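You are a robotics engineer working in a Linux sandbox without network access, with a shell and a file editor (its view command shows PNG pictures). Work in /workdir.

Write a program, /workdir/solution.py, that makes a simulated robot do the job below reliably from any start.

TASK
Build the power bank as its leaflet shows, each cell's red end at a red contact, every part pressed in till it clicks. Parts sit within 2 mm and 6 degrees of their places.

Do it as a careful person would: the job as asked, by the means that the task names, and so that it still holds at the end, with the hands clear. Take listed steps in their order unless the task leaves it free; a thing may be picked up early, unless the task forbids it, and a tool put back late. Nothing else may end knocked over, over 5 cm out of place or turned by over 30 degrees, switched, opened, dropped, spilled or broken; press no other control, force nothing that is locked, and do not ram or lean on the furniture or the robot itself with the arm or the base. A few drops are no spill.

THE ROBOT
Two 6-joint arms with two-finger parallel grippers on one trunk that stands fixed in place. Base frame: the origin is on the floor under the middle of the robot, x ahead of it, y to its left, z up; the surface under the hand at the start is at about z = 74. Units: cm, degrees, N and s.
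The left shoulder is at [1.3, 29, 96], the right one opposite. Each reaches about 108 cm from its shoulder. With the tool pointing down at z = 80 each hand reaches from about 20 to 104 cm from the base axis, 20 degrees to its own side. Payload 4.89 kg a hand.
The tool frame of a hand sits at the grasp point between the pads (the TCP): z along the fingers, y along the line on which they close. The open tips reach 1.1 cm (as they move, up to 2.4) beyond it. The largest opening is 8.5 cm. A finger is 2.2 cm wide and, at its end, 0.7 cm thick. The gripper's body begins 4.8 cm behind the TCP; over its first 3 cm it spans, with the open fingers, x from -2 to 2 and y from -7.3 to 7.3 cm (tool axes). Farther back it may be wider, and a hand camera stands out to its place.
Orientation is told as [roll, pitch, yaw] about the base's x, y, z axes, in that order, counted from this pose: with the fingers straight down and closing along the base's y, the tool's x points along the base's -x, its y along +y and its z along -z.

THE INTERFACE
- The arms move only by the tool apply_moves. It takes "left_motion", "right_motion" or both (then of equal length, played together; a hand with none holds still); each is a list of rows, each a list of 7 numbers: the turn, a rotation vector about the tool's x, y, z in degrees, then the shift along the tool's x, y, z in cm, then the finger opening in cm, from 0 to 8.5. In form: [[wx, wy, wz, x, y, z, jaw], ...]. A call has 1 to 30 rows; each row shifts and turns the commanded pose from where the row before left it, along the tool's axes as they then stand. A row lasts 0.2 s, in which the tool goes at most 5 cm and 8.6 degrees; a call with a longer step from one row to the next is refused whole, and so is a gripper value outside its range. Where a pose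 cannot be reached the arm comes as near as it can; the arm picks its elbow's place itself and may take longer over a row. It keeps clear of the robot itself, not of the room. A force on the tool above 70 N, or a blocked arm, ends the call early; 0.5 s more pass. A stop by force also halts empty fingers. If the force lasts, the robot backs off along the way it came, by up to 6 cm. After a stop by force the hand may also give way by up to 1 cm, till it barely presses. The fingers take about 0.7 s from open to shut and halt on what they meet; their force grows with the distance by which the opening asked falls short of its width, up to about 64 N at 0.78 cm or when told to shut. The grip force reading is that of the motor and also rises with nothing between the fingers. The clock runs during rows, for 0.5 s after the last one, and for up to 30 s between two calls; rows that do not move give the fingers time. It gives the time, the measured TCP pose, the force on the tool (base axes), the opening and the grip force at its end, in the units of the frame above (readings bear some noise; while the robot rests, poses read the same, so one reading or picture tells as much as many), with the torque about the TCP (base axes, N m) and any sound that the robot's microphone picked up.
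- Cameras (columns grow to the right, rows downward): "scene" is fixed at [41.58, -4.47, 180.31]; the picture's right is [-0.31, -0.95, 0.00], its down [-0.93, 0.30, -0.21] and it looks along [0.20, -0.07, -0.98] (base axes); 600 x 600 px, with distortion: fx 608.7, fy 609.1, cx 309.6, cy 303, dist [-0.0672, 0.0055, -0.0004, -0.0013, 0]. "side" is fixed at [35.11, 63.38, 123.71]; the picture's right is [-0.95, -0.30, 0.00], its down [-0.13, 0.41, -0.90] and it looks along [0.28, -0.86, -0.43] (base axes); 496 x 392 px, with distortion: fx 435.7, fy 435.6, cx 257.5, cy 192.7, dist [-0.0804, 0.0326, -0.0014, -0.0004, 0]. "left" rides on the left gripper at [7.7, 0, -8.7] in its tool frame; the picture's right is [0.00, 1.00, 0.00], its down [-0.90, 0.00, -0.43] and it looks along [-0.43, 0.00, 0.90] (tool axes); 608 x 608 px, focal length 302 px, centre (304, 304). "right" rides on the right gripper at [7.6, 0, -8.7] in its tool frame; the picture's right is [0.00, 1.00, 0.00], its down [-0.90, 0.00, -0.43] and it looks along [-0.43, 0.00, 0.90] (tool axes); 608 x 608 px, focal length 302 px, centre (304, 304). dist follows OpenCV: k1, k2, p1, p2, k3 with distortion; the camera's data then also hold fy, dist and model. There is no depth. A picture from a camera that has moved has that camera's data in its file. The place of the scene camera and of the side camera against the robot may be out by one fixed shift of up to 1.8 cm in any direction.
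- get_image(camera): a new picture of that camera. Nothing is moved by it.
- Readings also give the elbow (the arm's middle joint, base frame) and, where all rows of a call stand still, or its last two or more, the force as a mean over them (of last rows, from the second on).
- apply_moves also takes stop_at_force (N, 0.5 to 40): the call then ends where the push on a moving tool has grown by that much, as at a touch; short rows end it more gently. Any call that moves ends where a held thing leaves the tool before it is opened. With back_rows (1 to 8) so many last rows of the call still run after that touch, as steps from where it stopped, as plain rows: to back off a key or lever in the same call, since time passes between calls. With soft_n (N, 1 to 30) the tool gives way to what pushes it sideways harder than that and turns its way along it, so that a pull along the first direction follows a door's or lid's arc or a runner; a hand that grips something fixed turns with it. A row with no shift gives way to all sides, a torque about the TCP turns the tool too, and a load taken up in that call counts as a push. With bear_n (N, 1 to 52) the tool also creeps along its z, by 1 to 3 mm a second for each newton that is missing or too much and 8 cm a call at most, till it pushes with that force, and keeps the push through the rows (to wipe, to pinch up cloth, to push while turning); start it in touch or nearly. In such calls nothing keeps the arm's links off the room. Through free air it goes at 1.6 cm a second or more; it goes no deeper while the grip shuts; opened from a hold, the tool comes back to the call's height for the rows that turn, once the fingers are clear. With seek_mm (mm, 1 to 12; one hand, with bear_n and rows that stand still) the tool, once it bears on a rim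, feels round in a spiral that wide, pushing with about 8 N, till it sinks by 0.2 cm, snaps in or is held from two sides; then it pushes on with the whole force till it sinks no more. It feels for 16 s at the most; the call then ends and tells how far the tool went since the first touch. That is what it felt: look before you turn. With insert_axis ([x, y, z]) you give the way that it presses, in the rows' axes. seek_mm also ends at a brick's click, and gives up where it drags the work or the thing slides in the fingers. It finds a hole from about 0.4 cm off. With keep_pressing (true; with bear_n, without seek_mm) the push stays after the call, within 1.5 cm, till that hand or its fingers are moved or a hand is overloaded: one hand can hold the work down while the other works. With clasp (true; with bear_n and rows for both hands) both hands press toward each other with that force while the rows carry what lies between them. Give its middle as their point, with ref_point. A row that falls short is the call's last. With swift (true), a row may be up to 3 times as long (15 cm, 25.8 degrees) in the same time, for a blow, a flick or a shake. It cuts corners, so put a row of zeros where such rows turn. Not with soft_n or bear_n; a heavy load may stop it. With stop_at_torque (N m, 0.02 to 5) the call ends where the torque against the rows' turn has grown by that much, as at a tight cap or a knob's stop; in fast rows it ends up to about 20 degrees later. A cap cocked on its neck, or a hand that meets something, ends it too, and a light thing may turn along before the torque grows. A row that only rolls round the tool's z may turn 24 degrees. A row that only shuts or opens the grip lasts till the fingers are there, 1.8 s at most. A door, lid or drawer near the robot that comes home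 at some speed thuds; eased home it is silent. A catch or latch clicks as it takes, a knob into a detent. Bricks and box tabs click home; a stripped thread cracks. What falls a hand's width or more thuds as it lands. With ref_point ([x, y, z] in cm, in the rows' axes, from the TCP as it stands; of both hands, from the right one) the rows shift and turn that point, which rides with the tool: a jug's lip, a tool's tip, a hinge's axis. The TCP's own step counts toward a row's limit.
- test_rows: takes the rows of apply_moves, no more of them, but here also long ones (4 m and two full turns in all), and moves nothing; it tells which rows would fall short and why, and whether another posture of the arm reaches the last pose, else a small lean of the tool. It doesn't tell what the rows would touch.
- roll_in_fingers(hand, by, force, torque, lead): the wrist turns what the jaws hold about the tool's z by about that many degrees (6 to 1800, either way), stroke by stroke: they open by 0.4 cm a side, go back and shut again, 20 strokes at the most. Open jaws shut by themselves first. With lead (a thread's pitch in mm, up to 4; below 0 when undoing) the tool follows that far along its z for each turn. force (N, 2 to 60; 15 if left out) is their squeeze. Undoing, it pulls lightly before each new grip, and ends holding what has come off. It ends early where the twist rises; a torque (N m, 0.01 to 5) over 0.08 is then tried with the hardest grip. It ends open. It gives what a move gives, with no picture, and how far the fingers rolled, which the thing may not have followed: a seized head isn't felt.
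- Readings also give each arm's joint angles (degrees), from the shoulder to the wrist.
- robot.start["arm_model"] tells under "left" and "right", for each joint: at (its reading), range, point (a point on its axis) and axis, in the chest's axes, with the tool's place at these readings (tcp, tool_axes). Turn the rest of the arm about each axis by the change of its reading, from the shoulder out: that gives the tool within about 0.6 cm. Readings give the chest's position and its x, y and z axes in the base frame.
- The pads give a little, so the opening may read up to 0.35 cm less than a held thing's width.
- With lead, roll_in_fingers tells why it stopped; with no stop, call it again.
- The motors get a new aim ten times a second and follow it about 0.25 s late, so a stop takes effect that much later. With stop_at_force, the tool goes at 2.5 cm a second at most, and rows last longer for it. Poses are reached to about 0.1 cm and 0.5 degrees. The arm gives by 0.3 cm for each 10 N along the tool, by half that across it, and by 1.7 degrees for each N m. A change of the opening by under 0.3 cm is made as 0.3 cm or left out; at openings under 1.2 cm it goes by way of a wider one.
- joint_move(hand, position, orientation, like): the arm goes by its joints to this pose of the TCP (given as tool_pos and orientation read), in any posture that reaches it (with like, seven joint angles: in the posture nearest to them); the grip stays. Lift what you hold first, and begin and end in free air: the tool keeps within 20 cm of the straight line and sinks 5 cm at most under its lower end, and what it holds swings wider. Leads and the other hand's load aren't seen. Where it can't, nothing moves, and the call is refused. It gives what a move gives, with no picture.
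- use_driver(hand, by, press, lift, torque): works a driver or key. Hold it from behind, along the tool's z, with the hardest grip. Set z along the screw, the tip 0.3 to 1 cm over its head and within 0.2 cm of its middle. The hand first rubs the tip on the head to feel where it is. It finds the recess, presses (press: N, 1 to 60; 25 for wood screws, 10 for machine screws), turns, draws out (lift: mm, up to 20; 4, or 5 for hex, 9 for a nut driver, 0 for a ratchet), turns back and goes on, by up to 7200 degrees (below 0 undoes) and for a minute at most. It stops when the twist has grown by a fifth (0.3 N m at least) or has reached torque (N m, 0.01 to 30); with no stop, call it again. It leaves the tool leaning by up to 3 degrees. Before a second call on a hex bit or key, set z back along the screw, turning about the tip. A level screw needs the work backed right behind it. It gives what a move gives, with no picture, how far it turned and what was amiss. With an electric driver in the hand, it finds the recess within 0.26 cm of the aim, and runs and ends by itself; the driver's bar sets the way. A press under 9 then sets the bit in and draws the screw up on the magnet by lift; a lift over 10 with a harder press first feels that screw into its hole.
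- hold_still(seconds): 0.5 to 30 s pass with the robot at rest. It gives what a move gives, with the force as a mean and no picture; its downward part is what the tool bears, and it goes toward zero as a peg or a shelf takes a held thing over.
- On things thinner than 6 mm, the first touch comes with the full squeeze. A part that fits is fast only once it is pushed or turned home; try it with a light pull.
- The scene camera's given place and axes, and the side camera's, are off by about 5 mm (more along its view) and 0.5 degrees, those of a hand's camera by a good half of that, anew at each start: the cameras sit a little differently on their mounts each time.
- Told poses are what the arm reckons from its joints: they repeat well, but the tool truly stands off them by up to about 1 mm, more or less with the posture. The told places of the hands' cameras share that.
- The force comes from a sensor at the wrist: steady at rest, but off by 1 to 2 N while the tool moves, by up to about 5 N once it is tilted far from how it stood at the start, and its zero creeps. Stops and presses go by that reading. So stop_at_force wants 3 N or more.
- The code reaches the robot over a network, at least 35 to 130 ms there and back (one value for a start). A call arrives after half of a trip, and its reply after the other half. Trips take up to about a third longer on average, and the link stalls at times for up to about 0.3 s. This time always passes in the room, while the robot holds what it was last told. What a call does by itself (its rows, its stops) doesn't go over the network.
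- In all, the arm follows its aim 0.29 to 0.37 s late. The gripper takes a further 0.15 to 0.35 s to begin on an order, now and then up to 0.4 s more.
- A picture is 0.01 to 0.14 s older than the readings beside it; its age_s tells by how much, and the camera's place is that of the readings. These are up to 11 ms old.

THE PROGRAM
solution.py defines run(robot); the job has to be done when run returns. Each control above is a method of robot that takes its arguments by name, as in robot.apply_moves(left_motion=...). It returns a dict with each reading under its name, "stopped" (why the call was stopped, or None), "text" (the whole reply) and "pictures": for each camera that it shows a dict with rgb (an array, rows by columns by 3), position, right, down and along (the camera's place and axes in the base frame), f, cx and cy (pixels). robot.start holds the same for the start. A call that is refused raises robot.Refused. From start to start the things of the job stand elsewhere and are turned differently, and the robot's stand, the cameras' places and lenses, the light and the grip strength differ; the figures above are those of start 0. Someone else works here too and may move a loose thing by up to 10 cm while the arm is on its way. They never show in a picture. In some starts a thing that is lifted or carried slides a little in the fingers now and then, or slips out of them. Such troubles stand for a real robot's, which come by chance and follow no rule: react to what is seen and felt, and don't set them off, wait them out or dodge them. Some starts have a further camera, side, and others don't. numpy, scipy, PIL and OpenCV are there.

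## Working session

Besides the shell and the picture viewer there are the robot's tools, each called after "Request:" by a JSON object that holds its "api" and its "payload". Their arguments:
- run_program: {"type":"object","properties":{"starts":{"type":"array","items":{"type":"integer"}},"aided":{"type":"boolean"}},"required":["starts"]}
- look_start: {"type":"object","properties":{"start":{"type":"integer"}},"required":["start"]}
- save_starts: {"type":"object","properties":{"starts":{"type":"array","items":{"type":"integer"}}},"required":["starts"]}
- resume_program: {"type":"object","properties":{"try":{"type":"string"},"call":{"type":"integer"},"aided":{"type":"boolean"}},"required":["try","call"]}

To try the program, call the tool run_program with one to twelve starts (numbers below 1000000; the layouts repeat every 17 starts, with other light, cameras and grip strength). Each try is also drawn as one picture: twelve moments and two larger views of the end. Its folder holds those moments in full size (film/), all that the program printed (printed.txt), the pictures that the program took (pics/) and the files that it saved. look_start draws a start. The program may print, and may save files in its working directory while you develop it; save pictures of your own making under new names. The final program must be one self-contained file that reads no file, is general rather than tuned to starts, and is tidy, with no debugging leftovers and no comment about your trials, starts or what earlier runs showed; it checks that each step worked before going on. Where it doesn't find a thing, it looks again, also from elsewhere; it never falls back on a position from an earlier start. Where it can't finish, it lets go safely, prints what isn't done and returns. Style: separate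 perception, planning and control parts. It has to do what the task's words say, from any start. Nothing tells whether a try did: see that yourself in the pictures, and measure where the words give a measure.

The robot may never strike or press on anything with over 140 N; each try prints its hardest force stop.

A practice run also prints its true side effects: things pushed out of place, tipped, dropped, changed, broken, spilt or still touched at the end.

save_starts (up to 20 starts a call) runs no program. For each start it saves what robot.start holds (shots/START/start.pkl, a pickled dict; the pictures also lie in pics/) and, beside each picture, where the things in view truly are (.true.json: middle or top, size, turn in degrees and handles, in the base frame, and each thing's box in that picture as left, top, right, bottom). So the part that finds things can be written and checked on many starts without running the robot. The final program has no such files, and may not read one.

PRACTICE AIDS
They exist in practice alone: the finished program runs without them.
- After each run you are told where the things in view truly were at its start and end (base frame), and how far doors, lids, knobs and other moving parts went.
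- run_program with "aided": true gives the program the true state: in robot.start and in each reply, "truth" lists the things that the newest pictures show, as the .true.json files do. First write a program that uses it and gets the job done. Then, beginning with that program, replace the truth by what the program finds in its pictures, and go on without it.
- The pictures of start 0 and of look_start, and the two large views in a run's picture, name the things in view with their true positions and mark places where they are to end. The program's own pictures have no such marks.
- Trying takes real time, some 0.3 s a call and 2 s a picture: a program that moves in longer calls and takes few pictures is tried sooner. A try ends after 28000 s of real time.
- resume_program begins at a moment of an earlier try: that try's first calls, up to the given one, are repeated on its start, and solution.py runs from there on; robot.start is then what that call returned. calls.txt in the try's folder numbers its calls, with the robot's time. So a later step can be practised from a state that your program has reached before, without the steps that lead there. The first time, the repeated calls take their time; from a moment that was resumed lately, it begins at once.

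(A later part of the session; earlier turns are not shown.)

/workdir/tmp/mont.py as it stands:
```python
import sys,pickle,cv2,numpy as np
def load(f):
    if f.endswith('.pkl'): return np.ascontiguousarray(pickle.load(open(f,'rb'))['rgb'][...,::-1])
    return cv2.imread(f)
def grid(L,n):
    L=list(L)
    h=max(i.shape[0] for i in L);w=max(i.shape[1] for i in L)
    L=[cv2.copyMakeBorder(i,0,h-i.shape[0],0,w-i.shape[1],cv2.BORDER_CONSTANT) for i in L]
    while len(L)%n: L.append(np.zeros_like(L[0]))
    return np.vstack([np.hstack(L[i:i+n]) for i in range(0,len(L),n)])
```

View /workdir/tmp/a.png

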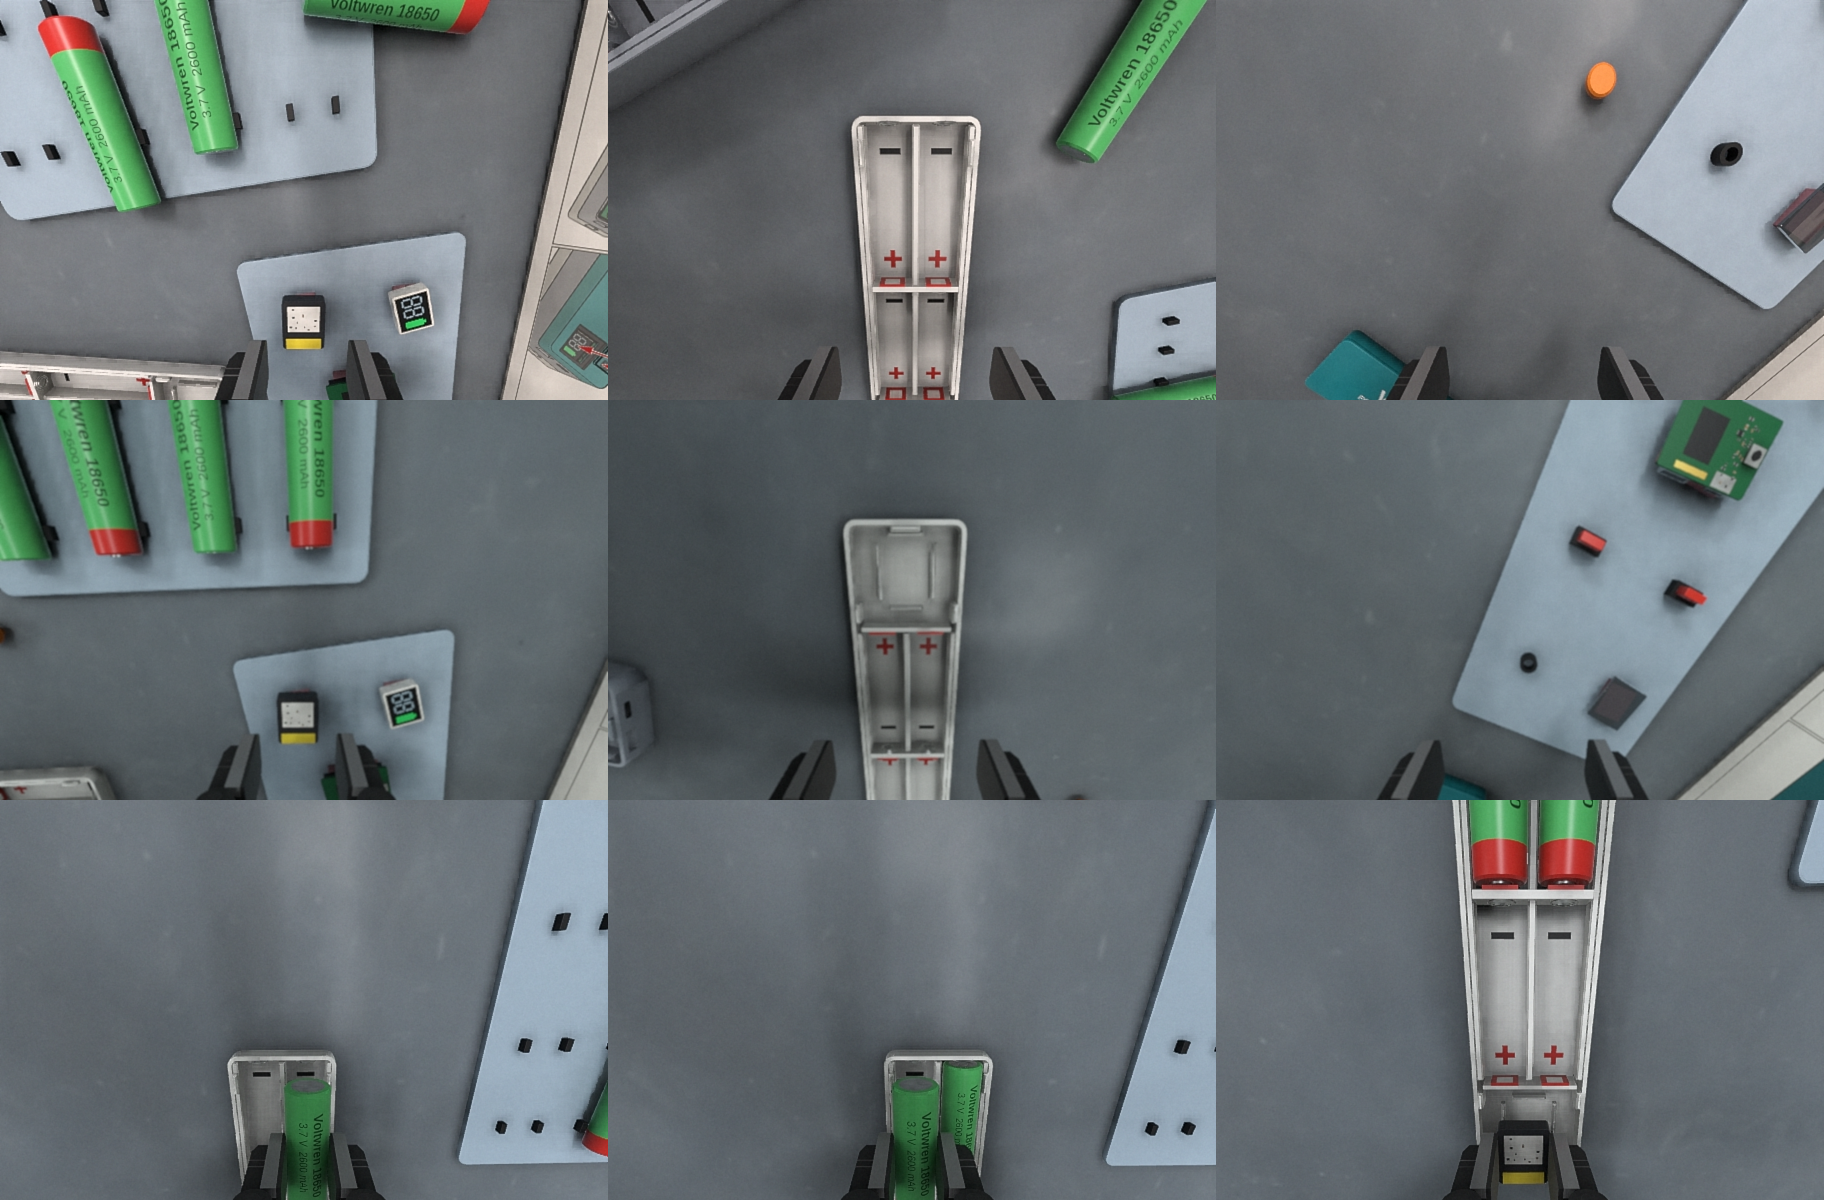

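```bash
cd /workdir && python - <<'E'
import json
T=json.load(open('shots/16/pics/000_scene.true.json'))
T=T if isinstance(T,list) else T['things']
for t in T: print(t['name'],t['centre'],t['size'],t['yaw'],t['tilt'],t['foot_top_z'])
E
cat runs/006_start16/printed.txt | cut -c1-200 | head -80
```

```text
white bottom shell [49.9, -23.0, 74.7] [18.6, 5.1, 1.5] 163.0 0 [74.0, 75.5]
grey middle shell [55.5, -40.6, 75.2] [18.6, 5.1, 2.4] -86.0 0 [74.0, 76.4]
torch module [70.0, -17.9, 75.7] [2.8, 2.2, 0.9] -104.0 0 [75.3, 76.2]
green control board [72.2, -23.6, 75.8] [2.7, 4.0, 1.1] -90.0 0 [75.3, 76.4]
charge display [75.6, -18.6, 75.7] [2.2, 1.8, 0.9] -86.0 0 [75.3, 76.2]
red blade fuse [74.4, -28.9, 75.4] [0.4, 1.1, 1.6] -96.0 0 [74.6, 76.2]
red blade fuse [68.9, -28.3, 75.4] [0.4, 1.1, 1.6] -96.0 0 [74.6, 76.2]
teal top cover [71.0, -52.1, 74.6] [18.6, 5.1, 1.3] -9.0 0 [74.0, 75.3]
smoked window pane [73.7, -35.5, 75.4] [2.7, 2.3, 0.3] -103.0 0 [75.3, 75.6]
orange power button [44.2, -44.8, 74.6] [1.2, 1.2, 1.2] -22.0 0 [74.0, 75.2]
green lithium cell [48.6, 14.1, 74.9] [6.5, 1.8, 1.8] 16.0 0 [74.0, 75.8]
green lithium cell [61.7, 6.7, 75.4] [6.5, 1.8, 1.8] 90.0 2 [74.5, 76.4]
green lithium cell [65.9, 6.7, 75.4] [6.5, 1.8, 1.8] -90.0 2 [74.5, 76.4]
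green lithium cell [79.8, 9.9, 74.9] [6.5, 1.8, 1.8] -108.0 26 [73.7, 76.2]
green lithium cell [57.5, -2.7, 75.4] [6.5, 1.8, 1.8] 90.0 2 [74.5, 76.4]
green lithium cell [61.7, -2.7, 75.4] [6.5, 1.8, 1.8] -90.0 2 [74.5, 76.4]
 fine 0 [-0.08  0.02  0.03] [ 0.1 -0.1  0.1] [ 19.9  23.9   0.  107.  130.9  89.9 -35.2]
 fine 1 [0.02 0.09 0.04] [ 0.2 -0.1 -0. ] [ 19.9  24.    0.  106.8 131.   89.9 -35.1]
 fine 2 [ 0.05 -0.01 -0.07] [-0.3 -0.   0. ] [ 20.   24.2   0.  106.7 130.7  90.3 -35. ]
 fine 3 [0.05 0.01 0.01] [-0.3 -0.   0. ] [ 20.   24.1   0.  106.6 130.6  90.3 -35. ]
 fine 4 [-0.07  0.01  0.03] [ 0.3  0.4 -0. ] [ 19.8  24.    0.  106.7 130.4  89.6 -35.3]
 fine 0 [-0.02 -0.04 -0.04] [-0.2 -0.2 -0.1] [ 18.4  18.    0.  127.4 145.5  90.2 -26.5]
 fine 1 [ 0.   -0.02 -0.03] [-0.2 -0.1 -0.1] [ 18.4  18.1   0.  127.2 145.3  90.2 -26.5]
 fine 2 [ 0.01 -0.03 -0.03] [0.4 0.4 0.4] [ 18.   18.    0.  127.2 145.1  89.6 -27.4]
 fine 3 [0.   0.05 0.02] [-0.2 -0.2 -0.2] [ 18.5  18.    0.  127.2 145.3  90.3 -26.3]
 fine 4 [0.   0.05 0.02] [ 0.4  0.2 -0.2] [ 18.1  18.    0.  127.2 145.   89.6 -26.7]
[ 44.97 -15.06  80.03]
grip [ 49.91 -23.    76.3 ] tip 0.21 F [ 0.  -0.3  0. ] w 5.12 16.8  {} []
put [45.01 -9.92 76.29] tip 0.2 F [-0.3  0.1  1.7] w 5.12 16.4 stopped in row 22 (right hand): the force on the tool change {} []
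{'name': 'white bottom shell', 'centre': [45.0, -10.0, 74.7], 'size': [18.6, 5.1, 1.5], 'yaw': -91.0, 'tilt': 0, 'foot_top_z': [74.0, 75.5]}
grip [57.54 -2.73 77.51] tip 1.09 F [ 0.1 -0.7  0.1] w 1.85 15.9  {} []
set [46.23 -4.29 77.92] tip 1.5 F [ 0.5 -0.2 -0.3] w 1.85 15.8 stopped in row 20 (right hand): the force on the tool change {} []
open [46.23 -4.29 77.92] tip 1.52 F [ 0.6 -0.5  0.3] w 2.32 0.1  {} []
{'name': 'green lithium cell', 'centre': [46.2, -4.3, 75.8], 'size': [6.5, 1.8, 1.8], 'yaw': -91.0, 'tilt': 2, 'foot_top_z': [74.8, 76.8]}
 touch [46.23 -4.33 79.09] tip 2.69 F [0.5 0.7 1. ] w 0.0 35.3 stopped in row 11 (right hand): the force on the tool change {} []
  p [46.22 -4.33 79.07] tip 2.67 F [-0.3 -0.7  5.2] w 0.0 35.6  {} []
  p [46.27 -4.33 78.99] tip 2.59 F [-0.8 -0.8  9.7] w 0.0 35.7  {} []
  p [46.21 -4.32 78.86] tip 2.46 F [ 0.  -1.1  7.8] w 0.0 35.9  {} []
  p [46.21 -4.33 78.51] tip 2.11 F [ 0.  -0.7  3.7] w 0.0 36.1  {'heard': 'snap'} []
  p [46.22 -4.33 78.46] tip 2.06 F [-1.4 -1.5  9.3] w 0.0 35.9  {} []
  p [46.25 -4.31 78.46] tip 2.06 F [-2.  -2.2 11.9] w 0.0 35.7  {} []
  p [46.25 -4.31 78.44] tip 2.04 F [-1.1 -3.7 16.4] w 0.0 35.5  {} []
  p [46.25 -4.3  78.43] tip 2.03 F [-2.2 -4.2 22. ] w 0.0 35.6  {} []
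  p [46.26 -4.29 78.43] tip 2.03 F [-3.1 -5.  26.9] w 0.0 35.9  {} []
go [46.26 -4.29 81.43] err [-0.03 -0.02 -1.2 ] [-0.1  0.2  0.1] None []
{'name': 'green lithium cell', 'centre': [46.2, -4.3, 75.2], 'size': [6.5, 1.8, 1.8], 'yaw': -91.0, 'tilt': 6, 'foot_top_z': [74.2, 76.2]}
grip [61.71 -2.72 77.52] tip 1.1 F [0.5 0.1 0.4] w 1.85 17.2  {} []
set [44.   -4.28 78.06] tip 1.64 F [-0.5 -0.3  0.8] w 1.85 17.0 stopped in row 18 (right hand): the force on the tool change {} []
open [44.01 -4.28 78.07] tip 1.67 F [ 0.7 -0.5  1.1] w 2.32 0.4  {} []
{'name': 'green lithium cell', 'centre': [44.3, -4.3, 75.9], 'size': [6.5, 1.8, 1.8], 'yaw': -91.0, 'tilt': 1, 'foot_top_z': [75.0, 76.8]}
 touch [44.05 -4.22 79.09] tip 2.69 F [ 0.4 -0.4  0.3] w 0.0 33.4 stopped in row 11 (right hand): the force on the tool change {} []
  p [43.98 -4.23 79.07] tip 2.67 F [ 0.1 -1.3  4.5] w 0.0 33.9  {} []
  p [44.08 -4.19 78.94] tip 2.54 F [ 1.2 -1.9  6.2] w 0.0 33.9  {} []
  p [44.1  -4.19 78.93] tip 2.53 F [ 0.6 -2.6  9.3] w 0.0 33.6  {} []
  p [44.09 -4.2  78.62] tip 2.22 F [1.1 0.7 5.5] w 0.0 33.4  {} []
  p [44.05 -4.21 78.45] tip 2.05 F [ 1.3 -2.   8.2] w 0.0 33.6  {'heard': 'snap'} []
  p [44.05 -4.21 78.44] tip 2.04 F [ 0.5  0.4 11.7] w 0.0 33.5  {} []
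  p [44.08 -4.2  78.43] tip 2.03 F [ 0.5 -0.2 17.1] w 0.0 33.1  {} []
  p [44.09 -4.19 78.42] tip 2.02 F [-1.3 -0.7 21.8] w 0.0 33.1  {} []
  p [44.09 -4.18 78.4 ] tip 2.0 F [-2.2 -1.4 26.9] w 0.0 33.6  {} []
go [44.09 -4.18 81.4 ] err [-0.09 -0.09 -1.14] [-0.09  0.4   0.1 ] None []
{'name': 'green lithium cell', 'centre': [44.3, -4.2, 75.2], 'size': [6.5, 1.8, 1.8], 'yaw': -91.0, 'tilt': 12, 'foot_top_z': [74.1, 76.2]}
grip [ 70.02 -17.84  78.2 ] tip 1.79 F [0.2 0.1 0.7] w 2.21 16.9  {} []
set [ 44.87 -17.36  78.21] tip 1.8 F [0.6 0.2 0.4] w 2.21 16.7 stopped in row 11 (right hand): the force on the tool change {} []
{'name': 'torch module', 'centre': [45.0, -17.4, 74.8], 'size': [2.8, 2.2, 0.9], 'yaw': -91.0, 'tilt': 0, 'foot_top_z': [74.4, 75.3]}
 touch [ 44.96 -17.34  77.67] tip 1.27 F [1.  0.4 0.8] w 0.0 36.0 stopped in row 14 (right hand): the force on the tool change {} []
  p [ 44.97 -17.33  77.66] tip 1.26 F [ 0.2 -0.3  5. ] w 0.0 35.7  {} []
  p [ 44.97 -17.32  77.64] tip 1.24 F [ 0.7 -1.1 10.4] w 0.0 35.2  {} []
  p [ 44.98 -17.31  77.63] tip 1.23 F [-0.6 -1.8 15.2] w 0.0 35.8  {} []
  p [ 44.99 -17.29  77.6 ] tip 1.2 F [-1.5 -2.6 20.9] w 0.0 36.0  {} []
  p [ 45.02 -17.27  77.6 ] tip 1.2 F [-2.3 -2.2 23.5] w 0.0 36.0  {} []
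  p [ 45.01 -17.32  77.51] tip 1.11 F [-3.1 -0.5 26.8] w 0.0 36.3  {'heard': 'snap'} []
  p [ 45.04 -17.31  77.5 ] tip 1.1 F [-3.5 -2.6 31.9] w 0.0 36.7  {} []
  p [ 45.07 -17.29  77.51] tip 1.11 F [-4.3 -3.3 37.5] w 0.0 36.0  {} []
  p [ 45.09 -17.28  77.5 ] tip 1.1 F [-2.8 -1.2 42. ] w 0.0 36.0  {} []
go [ 45.09 -17.28  80.5 ] err [-0.17 -0.1  -1.68] [-0.09  0.5  -0.1 ] None []
{'name': 'torch module', 'centre': [45.2, -17.3, 74.7], 'size': [2.8, 2.2, 0.9], 'yaw': -91.0, 'tilt': 0, 'foot_top_z': [74.3, 75.2]}
```

```bash
cd /workdir && cat > dev/base2.py <<'E'
import numpy as np, cv2, pickle, time
from scipy.spatial.transform import Rotation as Rot
R0=np.diag([-1.,1,-1])
def Rof(rpy): return Rot.from_euler('xyz',rpy,degrees=True).as_matrix()@R0
def Rz(a): return Rot.from_euler('z',a,degrees=True).as_matrix()
def tip(w): return np.interp(w,[0,2,3.5,5,6.8,8.5],[2.4,2.42,2.33,2.12,1.7,1.09])
class Arm:
    def __init__(s,robot,hand):
        s.r=robot;s.h=hand;s.take(robot.start);s.jaw=min(8.5,s.width);s.cp=s.p.copy();s.cR=s.R.copy()
    def take(s,d):
        s.d=d;s.p=np.array(d[s.h+'_tool_pos'],float);s.R=Rof(d[s.h+'_orientation']);s.width=d[s.h+'_gripper_width'];s.F=np.array(d[s.h+'_force'])
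    def heading(s,p):
        sg=1 if s.h=='right' else -1
        d=np.array(p[:2])-[6,-42*sg]
        return np.degrees(np.arctan2(d[1],d[0])-sg*np.arcsin(min(1,13.4/np.linalg.norm(d))))
    def split(s,p,R):
        z=R[:,2];ax=np.cross([0,0,-1.],z);n=np.linalg.norm(ax)
        lean=ax/max(n,1e-12)*np.arctan2(n,-z[2]);Y=Rot.from_rotvec(-lean).as_matrix()@R@R0
        yaw=np.degrees(np.arctan2(Y[1,0],Y[0,0]));h=s.heading(p-24.19*z)
        return h+(yaw-h+180)%360-180,lean
    def do(s,rows,**k):
        rows=[[float(x) for x in r] for r in rows]
        d=s.r.apply_moves(**{s.h+'_motion':rows},**k);s.take(d)
        for r in rows:
            s.cp=s.cp+s.cR@r[3:6];s.cR=s.cR@Rot.from_rotvec(r[:3],degrees=True).as_matrix()
        if d['stopped'] or 'bear_n' in k or 'soft_n' in k: s.cp=s.p.copy();s.cR=s.R.copy()
        elif np.abs(s.F).max()<2:
            w=1 if np.linalg.norm(s.p-s.cp)>0.15 else 0.2
            s.cp=s.cp+w*(s.p-s.cp);s.cR=Rot.from_rotvec(w*Rot.from_matrix(s.R@s.cR.T).as_rotvec()).as_matrix()@s.cR
        return d
    def go(s,p,R=None,jaw=None,step=4.5,**k):
        if R is None:R=s.cR
        if jaw is not None:s.jaw=jaw
        p=np.array(p,float);y0,l0=s.split(s.cp,s.cR);y1,l1=s.split(p,R)
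        n=max(1,int(np.ceil(max(np.linalg.norm(p-s.cp)/step,(abs(y1-y0)+np.degrees(np.linalg.norm(l1-l0)))/8))))
        rows=[];Rc=s.cR
        for i in range(1,n+1):
            f=i/n;Rn=Rot.from_rotvec(l0+(l1-l0)*f).as_matrix()@Rof([0,0,y0+(y1-y0)*f])
            rows.append([*Rot.from_matrix(Rc.T@Rn).as_rotvec(degrees=True),*(Rc.T@(p-s.cp)/n),s.jaw]);Rc=Rn
        for i in range(0,n,30):
            d=s.do(rows[i:i+30],**k)
            if d['stopped']:break
        if not k and (d['stopped'] or np.linalg.norm(s.p-p)>0.25): print('go',np.round(p,2),'err',np.round(s.p-p,2),(d['stopped'] or '')[:90])
        return d
    def fine(s,p,R=None,n=6):
        if R is None:R=s.cR
        s.go(p,R)
        for i in range(n):
            e=s.p-p
            if np.abs(e[:2]).max()<0.026:break
            a=s.cR.T@(p-s.cp);w=np.array([np.cos(2.4*i),np.sin(2.4*i),-1])*0.15
            t=Rot.from_matrix(s.cR.T@R).as_rotvec(degrees=True)
            s.do([[*t,*(a+w),s.jaw],[0]*6+[s.jaw],[0,0,0,*-w,s.jaw]])
        if np.abs((s.p-p)[:2]).max()>0.026: print('fine',np.round(s.p-p,2))
    def snap(s,name):
        d=s.r.get_image(camera=s.h);pic=d['pictures'][s.h]
        pic=dict(pic,tcp=s.p,R=s.R,width=s.width,truth=d.get('truth'))
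        pickle.dump(pic,open(name+'.pkl','wb'));return pic
    def truth(s,name,near=None):
        L=[t for t in s.r.get_image(camera=s.h)['truth'] if name in t['name']]
        if near is not None: L.sort(key=lambda t:np.linalg.norm(np.array(t['centre'])-near))
        return L[0] if L else None
    def say(a,tag):
        d=a.d;print(tag,np.round(a.p[:2],2),'tip',round(a.p[2]-tip(a.width)-74,2),'F',a.F,'w',a.width,(d['stopped'] or '')[:14],d.get('heard',''))
    def grip(a,j): a.jaw=j;a.do([[0]*6+[j]]*2)
    def down(a,dz,f,step=0.1):
        n=min(30,int(np.ceil(dz/step)));return a.go(a.cp-[0,0,dz],step=dz/n+1e-6,stop_at_force=f)
    def up(a,dz): a.go(a.p+[0,0,dz])
    def push(a,F,n=9,st=0.2,v=True):
        o=[]
        for i in range(n):
            a.do([[0,0,0,0,0,st,a.jaw]]);o.append(f"{a.p[2]-tip(a.width)-74:.2f}:{a.F[2]:.0f}{a.d.get('heard','')}")
            if a.F[2]>F or 'heard' in a.d:break
        print('  push',' '.join(o));return 'heard' in a.d
def brief(t): return t and (t['name'][:9],t['centre'],t['yaw'],t['tilt'],t['foot_top_z'])
def pick(a,c,yaw,tipz,w,op=1.2,sq=0.3,lift=5):
    a.go([c[0],c[1],83],Rof([0,0,yaw]),jaw=w+op);a.fine(np.array([c[0],c[1],tipz+tip(w)]),Rof([0,0,yaw]));a.grip(w-sq);a.up(lift)
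def press(a,P,yaw,top,F=45,jaw=0):
    a.go([P[0],P[1],top+tip(jaw)+1.5],Rof([0,0,yaw]),jaw=jaw);a.down(2.5,4);r=a.push(F,12);a.up(3);return r
def base(a,name='white'):
    t=a.truth(name);return np.array(t['centre'])*[1,1,0],t['yaw']
E
cat > dev/e6.py <<'E'
CELLS=[((57.5,-2.7,75.4),90),((61.7,-2.7,75.4),-90),((61.7,6.7,75.4),90),((65.9,6.7,75.4),-90),((48.6,14.1,74.9),16),((79.8,9.9,74.9),-108)]
def cell(a,c,y,u,v,z,nm,bn):
    pick(a,c,y,c[2]-0.3,1.84)
    a.go([45,-10-u,83],Rof([0,0,-90]));C,Y=base(a,bn)
    P=C+Rz(Y)@[u,v,0];a.fine(np.array([P[0],P[1],79.8+z]),Rof([0,0,Y]));a.snap(nm+'over');a.down(3,4);a.say('set');a.grip(2.3);a.up(3);a.snap(nm+'laid')
    press(a,P,Y,76.6+z);a.snap(nm+'in');print(brief(a.truth('cell',P+[0,0,75.2+z])))
def run(robot):
    a=Arm(robot,'right');l=Arm(robot,'left')
    l.go([55,35,105])
    pick(a,[49.9,-23],-16.75,74.2,5.1,2);a.go([45,-10,80],Rof([0,0,90]));a.down(5,5,.2);a.grip(7);a.up(8)
    for k,(u,v) in enumerate(((-5.72,1.11),(-5.72,-1.11),(1.39,1.11),(1.39,-1.11))): cell(a,*CELLS[k],u,v,0,f'c{k}','white')
    pick(a,[70,-17.9],-104,75.8,2.2);a.go([45,-17,82],Rof([0,0,-90]));C,Y=base(a);P=C+Rz(Y)@[7.31,0,0];a.fine(np.array([P[0],P[1],79]),Rof([0,0,Y]));a.snap('torchover');a.down(3,4);a.say('set');a.grip(2.8);a.up(3);a.snap('torchlaid')
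    press(a,P,Y,75.6);a.snap('torchin')
    pick(a,[55.5,-40.6],-86,75.0,5.1,2);a.snap('greyheld')
    a.go([50.5,-10,82],Rof([0,0,-90]));a.snap('greyside');C,Y=base(a);print(C,Y,brief(a.truth('grey')))
    a.fine(C+[0,0,80.2],Rof([0,0,Y]));a.snap('greyover');a.down(3,4);a.say('set');print(brief(a.truth('grey')));a.snap('greyset')
    robot.hold_still(seconds=0.5)
    a.grip(4);a.push(45,14);print(brief(a.truth('grey')),brief(a.truth('white')));a.grip(7);a.up(4);a.snap('greyin')
    for i in (-5,5): a.go(C+[0,i,82]);a.snap(f'greyin{i}')
E
cat dev/base2.py dev/e6.py > solution.py
```

```text
(no output)
```

Request:
{"api": "run_program", "payload": {"starts": [16], "aided": true}}

```text
start 16: the program ran to its end; ended at 270 s after 204 calls; force stops 0; side effects: none; picture: runs/008_start16/film.png
truly, at the start (base frame, cm): white bottom shell middle [49.9, -23.0, 74.7], turned 163.0 degrees; grey middle shell middle [55.5, -40.6, 75.2], turned -86.0 degrees; torch module middle [70.0, -17.9, 75.7], turned -104.0 degrees; green control board middle [72.2, -23.6, 75.8], turned -90.0 degrees; charge display middle [75.6, -18.6, 75.7], turned -86.0 degrees; red blade fuse middle [74.4, -28.9, 75.4], turned -96.0 degrees; red blade fuse middle [68.9, -28.3, 75.4], turned -96.0 degrees; teal top cover middle [71.0, -52.1, 74.6], turned -9.0 degrees; smoked window pane middle [73.7, -35.5, 75.4], turned -103.0 degrees; orange power button middle [44.2, -44.8, 74.6], turned -22.0 degrees; green lithium cell middle [48.6, 14.1, 74.9], turned 16.0 degrees; green lithium cell middle [61.7, 6.7, 75.4], turned 90.0 degrees; green lithium cell middle [65.9, 6.7, 75.4], turned -90.0 degrees; green lithium cell middle [79.8, 9.9, 74.9], turned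 -108.0 degrees; green lithium cell middle [57.5, -2.7, 75.4], turned 90.0 degrees; green lithium cell middle [61.7, -2.7, 75.4], turned -90.0 degrees
truly, at the end (base frame, cm): white bottom shell middle [45.8, -9.8, 74.7], turned -89.0 degrees; grey middle shell middle [45.8, -9.8, 76.6], turned -89.0 degrees; torch module middle [46.0, -17.1, 74.7], turned -89.0 degrees; green control board middle [72.2, -23.6, 75.8], turned -90.0 degrees; charge display middle [75.6, -18.6, 75.7], turned -86.0 degrees; red blade fuse middle [74.4, -28.9, 75.4], turned -96.0 degrees; red blade fuse middle [68.9, -28.3, 75.4], turned -96.0 degrees; teal top cover middle [71.0, -52.1, 74.6], turned -9.0 degrees; smoked window pane middle [73.7, -35.5, 75.4], turned -103.0 degrees; orange power button middle [44.2, -44.8, 74.6], turned -22.0 degrees; green lithium cell middle [48.6, 14.1, 74.9], turned 16.0 degrees; green lithium cell middle [46.9, -11.2, 75.2], turned -89.0 degrees; green lithium cell middle [44.7, -11.2, 75.2], turned -89.0 degrees; green lithium cell middle [79.8, 9.9, 74.9], turned -108.0 degrees; green lithium cell middle [46.7, -4.1, 75.2], turned -88.0 degrees; green lithium cell middle [44.5, -4.1, 75.2], turned -88.0 degrees
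fine [ 0.05 -0.04  0.01]
set [46.13 -4.43] tip 1.49 F [0.5 0.  0.1] w 1.85 stopped in row 
  push 2.69:5 2.59:8 2.57:13 2.25:8 2.04:8snap
('green lit', [46.1, -4.5, 75.2], -90.0, 0, [74.2, 76.1])
set [43.86 -4.38] tip 1.6 F [ 0.1 -0.3  0.6] w 1.85 stopped in row 
  push 2.66:5 2.59:7 2.56:10 2.18:6 2.03:8snap
('green lit', [44.2, -4.4, 75.2], -90.0, 7, [74.1, 76.2])
set [ 46.35 -11.46] tip 1.42 F [ 0.6  0.5 -0.4] w 1.85 stopped in row 
  push 2.59:5 2.51:6 2.18:5 2.02:7snap
('green lit', [46.3, -11.4, 75.2], -90.0, 0, [74.2, 76.1])
set [ 44.1  -11.38] tip 1.61 F [0.2 0.4 0.6] w 1.85 stopped in row 
  push 2.69:4 2.65:7 2.45:8 2.11:5snap
('green lit', [44.4, -11.4, 75.2], -90.0, 13, [74.1, 76.3])
fine [-0.05 -0.01 -0.01]
set [ 45.66 -17.32] tip 0.9 F [0.6 1.2 1.4] w 2.21 stopped in row 
  push 1.25:6 1.23:11 1.22:17 1.22:21 1.22:24 1.11:28snap
fine [ 0.03 -0.01  0.02]
[ 45.6 -10.    0. ] -89.0 ('grey midd', [50.5, -9.9, 80.1], -90.0, 0, [78.8, 81.4])
set [45.64 -9.99] tip 2.5 F [0.1 0.1 1.7] w 5.12 stopped in row 
('grey midd', [45.7, -9.9, 76.6], -89.0, 0, [75.4, 77.9])
  push 2.49:6 2.45:8 2.45:14 2.44:18 2.40:23 2.40:28 2.39:34 2.39:39 2.37:44 2.36:46
('grey midd', [45.8, -9.8, 76.5], -89.0, 1, [75.2, 77.9]) ('white bot', [45.8, -9.8, 74.7], -89.0, 0, [74.0, 75.5])
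go [45.81 -9.87 82.5 ] err [-0.21 -0.15 -1.91]
```

```bash
cd /workdir && tail -32 runs/008_start16/calls.txt | cut -c1-150; cd tmp; python -c "
from mont import *
L=[load(f'../runs/008_start16/{n}.pkl') for n in ('greyheld','greyside','greyover','greyset','greyin','greyin-5')]
cv2.imwrite('a.png',grid(L,3))"
```

```text
173 243.9 s apply_moves
174 243.9 s get_image
175 246.1 s apply_moves
176 246.1 s get_image
177 246.2 s get_image
178 246.2 s get_image
179 247.4 s apply_moves
180 247.4 s get_image
181 251.9 s apply_moves
182 251.9 s get_image
183 252.0 s get_image
184 253.1 s hold_still
185 254.6 s apply_moves
186 255.6 s apply_moves
187 256.5 s apply_moves
188 257.5 s apply_moves
189 258.4 s apply_moves
190 259.4 s apply_moves
191 260.3 s apply_moves
192 261.2 s apply_moves
193 262.2 s apply_moves
194 263.1 s apply_moves
195 264.1 s apply_moves
196 264.1 s get_image
197 264.2 s get_image
198 266.6 s apply_moves
199 267.5 s apply_moves
200 267.6 s get_image
201 268.7 s apply_moves
202 268.8 s get_image
203 270.1 s apply_moves
204 270.2 s get_image
```

View /workdir/tmp/a.png

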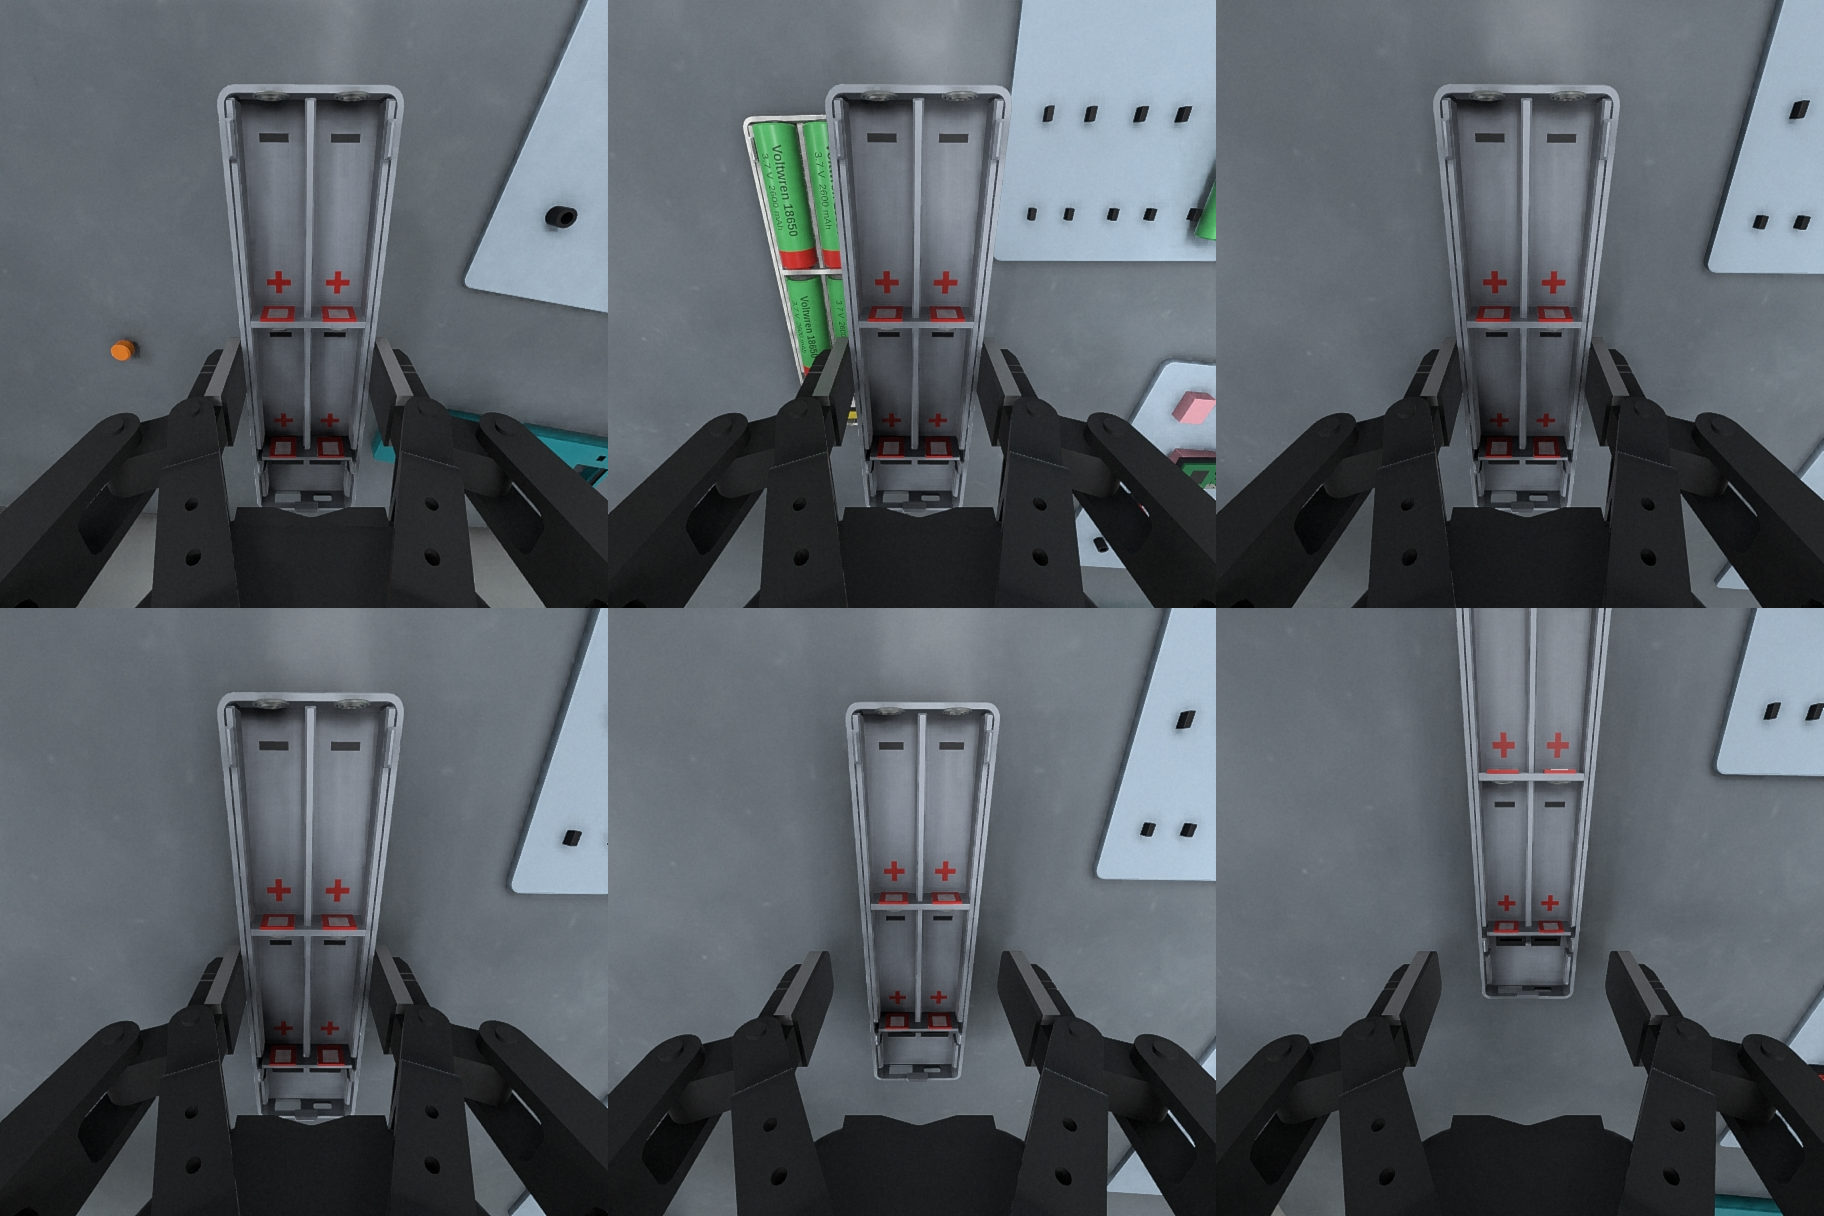

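```bash
cd /workdir && cat > dev/e7.py <<'E'
def run(robot):
    a=Arm(robot,'right')
    a.go([45.8,-10,83]);C,Y=base(a,'grey')
    for u in (-7.5,5.4,-2.16,-7.5):
        print('u',u);press(a,C+Rz(Y)@[u,0,0],Y,77.8,55);print(brief(a.truth('grey')))
E
cat dev/base2.py dev/e7.py > solution.py
```

```text
(no output)
```

Request:
{"api": "resume_program", "payload": {"try": "runs/008_start16", "call": 203, "aided": true}}

```text
start 16: the program ran to its end; ended at 344 s after 63 calls; force stops 0; side effects: none; picture: runs/009_start16/film.png
truly, at the start (base frame, cm): white bottom shell middle [49.9, -23.0, 74.7], turned 163.0 degrees; grey middle shell middle [55.5, -40.6, 75.2], turned -86.0 degrees; torch module middle [70.0, -17.9, 75.7], turned -104.0 degrees; green control board middle [72.2, -23.6, 75.8], turned -90.0 degrees; charge display middle [75.6, -18.6, 75.7], turned -86.0 degrees; red blade fuse middle [74.4, -28.9, 75.4], turned -96.0 degrees; red blade fuse middle [68.9, -28.3, 75.4], turned -96.0 degrees; teal top cover middle [71.0, -52.1, 74.6], turned -9.0 degrees; smoked window pane middle [73.7, -35.5, 75.4], turned -103.0 degrees; orange power button middle [44.2, -44.8, 74.6], turned -22.0 degrees; green lithium cell middle [48.6, 14.1, 74.9], turned 16.0 degrees; green lithium cell middle [61.7, 6.7, 75.4], turned 90.0 degrees; green lithium cell middle [65.9, 6.7, 75.4], turned -90.0 degrees; green lithium cell middle [79.8, 9.9, 74.9], turned -108.0 degrees; green lithium cell middle [57.5, -2.7, 75.4], turned 90.0 degrees; green lithium cell middle [61.7, -2.7, 75.4], turned -90.0 degrees
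truly, at the end (base frame, cm): white bottom shell middle [46.7, -9.3, 74.7], turned -90.0 degrees; grey middle shell middle [46.7, -9.3, 76.4], turned -90.0 degrees; torch module middle [46.7, -16.6, 74.7], turned -91.0 degrees; green control board middle [72.2, -23.6, 75.8], turned -90.0 degrees; charge display middle [75.6, -18.6, 75.7], turned -86.0 degrees; red blade fuse middle [74.4, -28.9, 75.4], turned -96.0 degrees; red blade fuse middle [68.9, -28.3, 75.4], turned -96.0 degrees; teal top cover middle [71.0, -52.1, 74.6], turned -9.0 degrees; smoked window pane middle [73.7, -35.5, 75.4], turned -103.0 degrees; orange power button middle [44.2, -44.8, 74.6], turned -22.0 degrees; green lithium cell middle [48.6, 14.1, 74.9], turned 16.0 degrees; green lithium cell middle [47.8, -10.7, 75.2], turned -90.0 degrees; green lithium cell middle [45.6, -10.6, 75.2], turned -91.0 degrees; green lithium cell middle [79.8, 9.9, 74.9], turned -108.0 degrees; green lithium cell middle [47.8, -3.6, 75.2], turned -90.0 degrees; green lithium cell middle [45.6, -3.5, 75.2], turned -90.0 degrees
u -7.5
  push 3.50:5 3.48:10 3.47:15 3.49:18 3.48:23 3.47:27 3.45:32 3.45:37 3.45:42 3.44:46 3.44:51 3.43:56
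('grey midd', [46.0, -9.6, 76.6], -90.0, 1, [75.3, 77.9])
u 5.4
  push 3.71:5 3.62:9 3.59:12 3.57:18 3.57:23 3.56:26 3.55:31 3.54:37 3.49:41snap
('grey midd', [46.1, -9.6, 76.4], -89.0, 0, [75.2, 77.6])
u -2.16
  push 3.58:6 3.57:10 3.56:16 3.56:21 3.58:26 3.58:30 3.57:35 3.56:40 3.55:46 3.55:49 3.55:52 3.54:57
('grey midd', [46.4, -9.4, 76.4], -89.0, 0, [75.2, 77.6])
u -7.5
  push 3.09:5 3.05:7 2.70:18 2.70:8 2.70:13 2.67:17 2.66:22 2.66:27 2.66:32 2.66:37 2.63:40 2.63:46
('grey midd', [46.7, -9.3, 76.4], -90.0, 0, [75.2, 77.6])
```

```bash
cd /workdir && cat > dev/e7.py <<'E'
def run(robot):
    a=Arm(robot,'right');a.grip(7);a.up(5);print(brief(a.truth('grey')),brief(a.truth('white')))
    for u in (0,5.0,-7.5):
        C,Y=base(a,'grey')
        print('u',u);r=press(a,C+Rz(Y)@[u,0,0],Y,77.8,60);print(brief(a.truth('grey')),brief(a.truth('white')))
        if r:break
E
cat dev/base2.py dev/e7.py > solution.py
```

```text
(no output)
```

Request:
{"api": "resume_program", "payload": {"try": "runs/008_start16", "call": 184, "aided": true}}

```text
start 16: the program ran to its end; ended at 275 s after 21 calls; force stops 0; side effects: none; picture: runs/010_start16/film.png
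truly, at the start (base frame, cm): white bottom shell middle [49.9, -23.0, 74.7], turned 163.0 degrees; grey middle shell middle [55.5, -40.6, 75.2], turned -86.0 degrees; torch module middle [70.0, -17.9, 75.7], turned -104.0 degrees; green control board middle [72.2, -23.6, 75.8], turned -90.0 degrees; charge display middle [75.6, -18.6, 75.7], turned -86.0 degrees; red blade fuse middle [74.4, -28.9, 75.4], turned -96.0 degrees; red blade fuse middle [68.9, -28.3, 75.4], turned -96.0 degrees; teal top cover middle [71.0, -52.1, 74.6], turned -9.0 degrees; smoked window pane middle [73.7, -35.5, 75.4], turned -103.0 degrees; orange power button middle [44.2, -44.8, 74.6], turned -22.0 degrees; green lithium cell middle [48.6, 14.1, 74.9], turned 16.0 degrees; green lithium cell middle [61.7, 6.7, 75.4], turned 90.0 degrees; green lithium cell middle [65.9, 6.7, 75.4], turned -90.0 degrees; green lithium cell middle [79.8, 9.9, 74.9], turned -108.0 degrees; green lithium cell middle [57.5, -2.7, 75.4], turned 90.0 degrees; green lithium cell middle [61.7, -2.7, 75.4], turned -90.0 degrees
truly, at the end (base frame, cm): white bottom shell middle [45.8, -9.8, 74.7], turned -89.0 degrees; grey middle shell middle [45.8, -9.8, 76.4], turned -89.0 degrees; torch module middle [45.9, -17.1, 74.7], turned -89.0 degrees; green control board middle [72.2, -23.6, 75.8], turned -90.0 degrees; charge display middle [75.6, -18.6, 75.7], turned -86.0 degrees; red blade fuse middle [74.4, -28.9, 75.4], turned -96.0 degrees; red blade fuse middle [68.9, -28.3, 75.4], turned -96.0 degrees; teal top cover middle [71.0, -52.1, 74.6], turned -9.0 degrees; smoked window pane middle [73.7, -35.5, 75.4], turned -103.0 degrees; green lithium cell middle [48.6, 14.1, 74.9], turned 16.0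 degrees; green lithium cell middle [46.9, -11.2, 75.2], turned -89.0 degrees; green lithium cell middle [44.7, -11.3, 75.2], turned -89.0 degrees; green lithium cell middle [79.8, 9.9, 74.9], turned -108.0 degrees; green lithium cell middle [46.7, -4.1, 75.2], turned -88.0 degrees; green lithium cell middle [44.5, -4.2, 75.2], turned -88.0 degrees; green lithium cell middle [65.9, -2.7, 75.4], turned 90.0 degrees
('grey midd', [45.7, -9.9, 76.6], -89.0, 1, [75.3, 77.9]) ('white bot', [45.6, -9.9, 74.7], -89.0, 0, [74.0, 75.5])
u 0
  push 3.44:5 3.41:11 3.40:13 3.35:18 3.34:23 3.34:29 3.33:34 3.32:38 3.32:43 3.32:46 3.15:47snap
('grey midd', [45.8, -9.8, 76.4], -89.0, 0, [75.2, 77.6]) ('white bot', [45.8, -9.8, 74.7], -89.0, 0, [74.0, 75.5])
```

```bash
cd /workdir && tail -3 runs/010_start16/calls.txt; cat > dev/e7.py <<'E'
def cell(a,c,y,u,v,z,nm,bn):
    pick(a,c,y,c[2]-0.2,1.84,lift=7)
    a.go([45.8,-10-u,85],Rof([0,0,-90]));C,Y=base(a,bn)
    P=C+Rz(Y)@[u,v,0];a.fine(np.array([P[0],P[1],79.8+z]),Rof([0,0,Y]));a.snap(nm+'over');a.down(a.p[2]-(74+z+2.0+2.42),4);a.say('set');a.grip(2.2);a.up(3);a.snap(nm+'laid');print(brief(a.truth('cell',P+[0,0,75.2+z])))
    press(a,P,Y,76.6+z);a.snap(nm+'in');print(brief(a.truth('cell',P+[0,0,75.2+z])))
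def run(robot):
    a=Arm(robot,'right');l=Arm(robot,'left')
    a.go([60,0,92],Rof([0,0,0]));T=[t for t in robot.get_image(camera='right')['truth'] if 'cell' in t['name'] and t['centre'][0]>48];print([brief(t) for t in T])
    a.go([45,-42,95],Rof([0,0,0]));T=[t for t in robot.get_image(camera='scene')['truth'] if 'cell' in t['name'] and t['centre'][0]>48];print([brief(t) for t in T])
    for k,(u,v) in enumerate(((-5.72,1.11),(-5.72,-1.11),(1.39,1.11),(1.39,-1.11))): cell(l,T[k]['centre'],T[k]['yaw'],u,v,2.1,f'c{k+4}','grey')
    l.go([50,35,100],Rof([0,0,0]))
    pick(a,[72.2,-23.6],-90,75.75,4.0);a.snap('boardheld');a.go([45.8,-17,84],Rof([0,0,-90]));C,Y=base(a,'grey');P=C+Rz(Y)@[7.52,0,0];a.fine(np.array([P[0],P[1],81.2]),Rof([0,0,Y]));a.snap('boardover');print(C,Y,brief(a.truth('board')))
    robot.hold_still(seconds=0.5)
    a.down(3,4);a.say('set');print(brief(a.truth('board')));a.snap('boardset');a.grip(4.4);a.up(3);a.snap('boardlaid');print(brief(a.truth('board')))
    press(a,P,Y,77.6);a.snap('boardin');print(brief(a.truth('board')),brief(a.truth('grey')))
E
cat dev/base2.py dev/e7.py > solution.py
```

```text
203 274.6 s apply_moves
204 274.6 s get_image
205 274.7 s get_image
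```

Request:
{"api": "resume_program", "payload": {"try": "runs/010_start16", "call": 204, "aided": true}}

```text
start 16: the program ran to its end; ended at 462 s after 147 calls; force stops 0; side effects: none; picture: runs/011_start16/film.png
truly, at the start (base frame, cm): white bottom shell middle [49.9, -23.0, 74.7], turned 163.0 degrees; grey middle shell middle [55.5, -40.6, 75.2], turned -86.0 degrees; torch module middle [70.0, -17.9, 75.7], turned -104.0 degrees; green control board middle [72.2, -23.6, 75.8], turned -90.0 degrees; charge display middle [75.6, -18.6, 75.7], turned -86.0 degrees; red blade fuse middle [74.4, -28.9, 75.4], turned -96.0 degrees; red blade fuse middle [68.9, -28.3, 75.4], turned -96.0 degrees; teal top cover middle [71.0, -52.1, 74.6], turned -9.0 degrees; smoked window pane middle [73.7, -35.5, 75.4], turned -103.0 degrees; orange power button middle [44.2, -44.8, 74.6], turned -22.0 degrees; green lithium cell middle [48.6, 14.1, 74.9], turned 16.0 degrees; green lithium cell middle [61.7, 6.7, 75.4], turned 90.0 degrees; green lithium cell middle [65.9, 6.7, 75.4], turned -90.0 degrees; green lithium cell middle [79.8, 9.9, 74.9], turned -108.0 degrees; green lithium cell middle [57.5, -2.7, 75.4], turned 90.0 degrees; green lithium cell middle [61.7, -2.7, 75.4], turned -90.0 degrees
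truly, at the end (base frame, cm): white bottom shell middle [45.8, -10.0, 74.7], turned -88.0 degrees; grey middle shell middle [45.8, -10.0, 76.4], turned -88.0 degrees; green control board middle [46.0, -17.4, 76.9], turned -87.0 degrees; charge display middle [75.6, -18.6, 75.7], turned -86.0 degrees; red blade fuse middle [74.4, -28.9, 75.4], turned -96.0 degrees; red blade fuse middle [68.9, -28.3, 75.4], turned -96.0 degrees; teal top cover middle [71.0, -52.1, 74.6], turned -9.0 degrees; smoked window pane middle [73.7, -35.5, 75.4], turned -103.0 degrees; green lithium cell middle [46.8, -4.2, 77.3], turned -89.0 degrees; green lithium cell middle [44.6, -4.3, 77.3], turned -89.0 degrees; green lithium cell middle [47.0, -11.3, 77.3], turned -88.0 degrees; green lithium cell middle [44.8, -11.4, 77.3], turned -89.0 degrees; brass thumb nut middle [53.0, 35.9, 75.2], turned -90.0 degrees; brass thumb nut middle [53.0, 31.3, 75.2], turned -90.0 degrees; brass thumb nut middle [53.0, 26.7, 75.2], turned -90.0 degrees; white spacer middle [59.0, 35.9, 74.9], turned -90.0 degrees
[('green lit', [48.6, 14.1, 74.9], 16.0, 0, [74.0, 75.8]), ('green lit', [79.8, 9.9, 74.9], -108.0, 26, [73.7, 76.2]), ('green lit', [65.9, -2.7, 75.4], 90.0, 2, [74.5, 76.4]), ('green lit', [76.5, -8.0, 74.9], -60.0, 0, [74.0, 75.8]), ('cell boar', [63.8, 2.0, 74.5], -90.0, 0, [74.0, 74.9])]
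[('green lit', [48.6, 14.1, 74.9], 16.0, 0, [74.0, 75.8]), ('green lit', [79.8, 9.9, 74.9], -108.0, 26, [73.7, 76.2]), ('green lit', [65.9, -2.7, 75.4], 90.0, 2, [74.5, 76.4]), ('green lit', [76.5, -8.0, 74.9], -60.0, 0, [74.0, 75.8])]
set [46.84 -4.06] tip 4.13 F [-0.2 -0.1  0.1] w 1.79  
('green lit', [46.8, -4.1, 78.0], -89.0, 5, [76.9, 79.0])
  push 4.69:4 4.67:7 4.46:6 4.29:7 4.10:7snap
('green lit', [46.8, -4.2, 77.3], -89.0, 2, [76.3, 78.2])
set [44.57 -4.2 ] tip 4.06 F [-0.1  0.   0. ] w 1.79  
('green lit', [44.6, -4.2, 78.0], -90.0, 20, [76.8, 79.2])
  push 4.63:4 4.61:7 4.31:4 4.10:4snap
('green lit', [44.5, -4.2, 77.3], -90.0, 25, [76.0, 78.5])
fine [0.03 0.05 0.02]
set [ 46.89 -11.24] tip 4.02 F [-0.2  0.1  0. ] w 1.79  
('green lit', [46.9, -11.3, 78.0], -89.0, 1, [77.0, 79.0])
  push 4.76:4 4.60:7 4.58:11 4.34:7 4.08:7snap
('green lit', [46.9, -11.3, 77.3], -89.0, 3, [76.3, 78.2])
set [ 44.74 -11.33] tip 4.06 F [-0.2  0.4  0.4] w 1.79  
('green lit', [44.7, -11.4, 78.0], -89.0, 1, [77.0, 78.9])
  push 4.75:5 4.65:8 4.64:12 4.40:10 4.07:9snap
('green lit', [44.7, -11.4, 77.3], -89.0, 5, [76.3, 78.3])
[ 45.8 -10.    0. ] -89.0 ('green con', [45.9, -17.5, 79.0], -89.0, 0, [78.4, 79.5])
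set [ 46.   -17.46] tip 3.82 F [-0.3  0.3  0.1] w 4.0 stopped in row 
('green con', [46.0, -17.5, 77.9], -89.0, 0, [77.3, 78.4])
('green con', [46.0, -17.5, 77.0], -87.0, 0, [76.5, 77.6])
  push 3.21:6 3.19:11 3.17:17 3.17:19 3.08:22snap
('green con', [46.0, -17.4, 76.9], -87.0, 0, [76.4, 77.5]) ('grey midd', [45.8, -10.0, 76.4], -88.0, 0, [75.2, 77.6])
```

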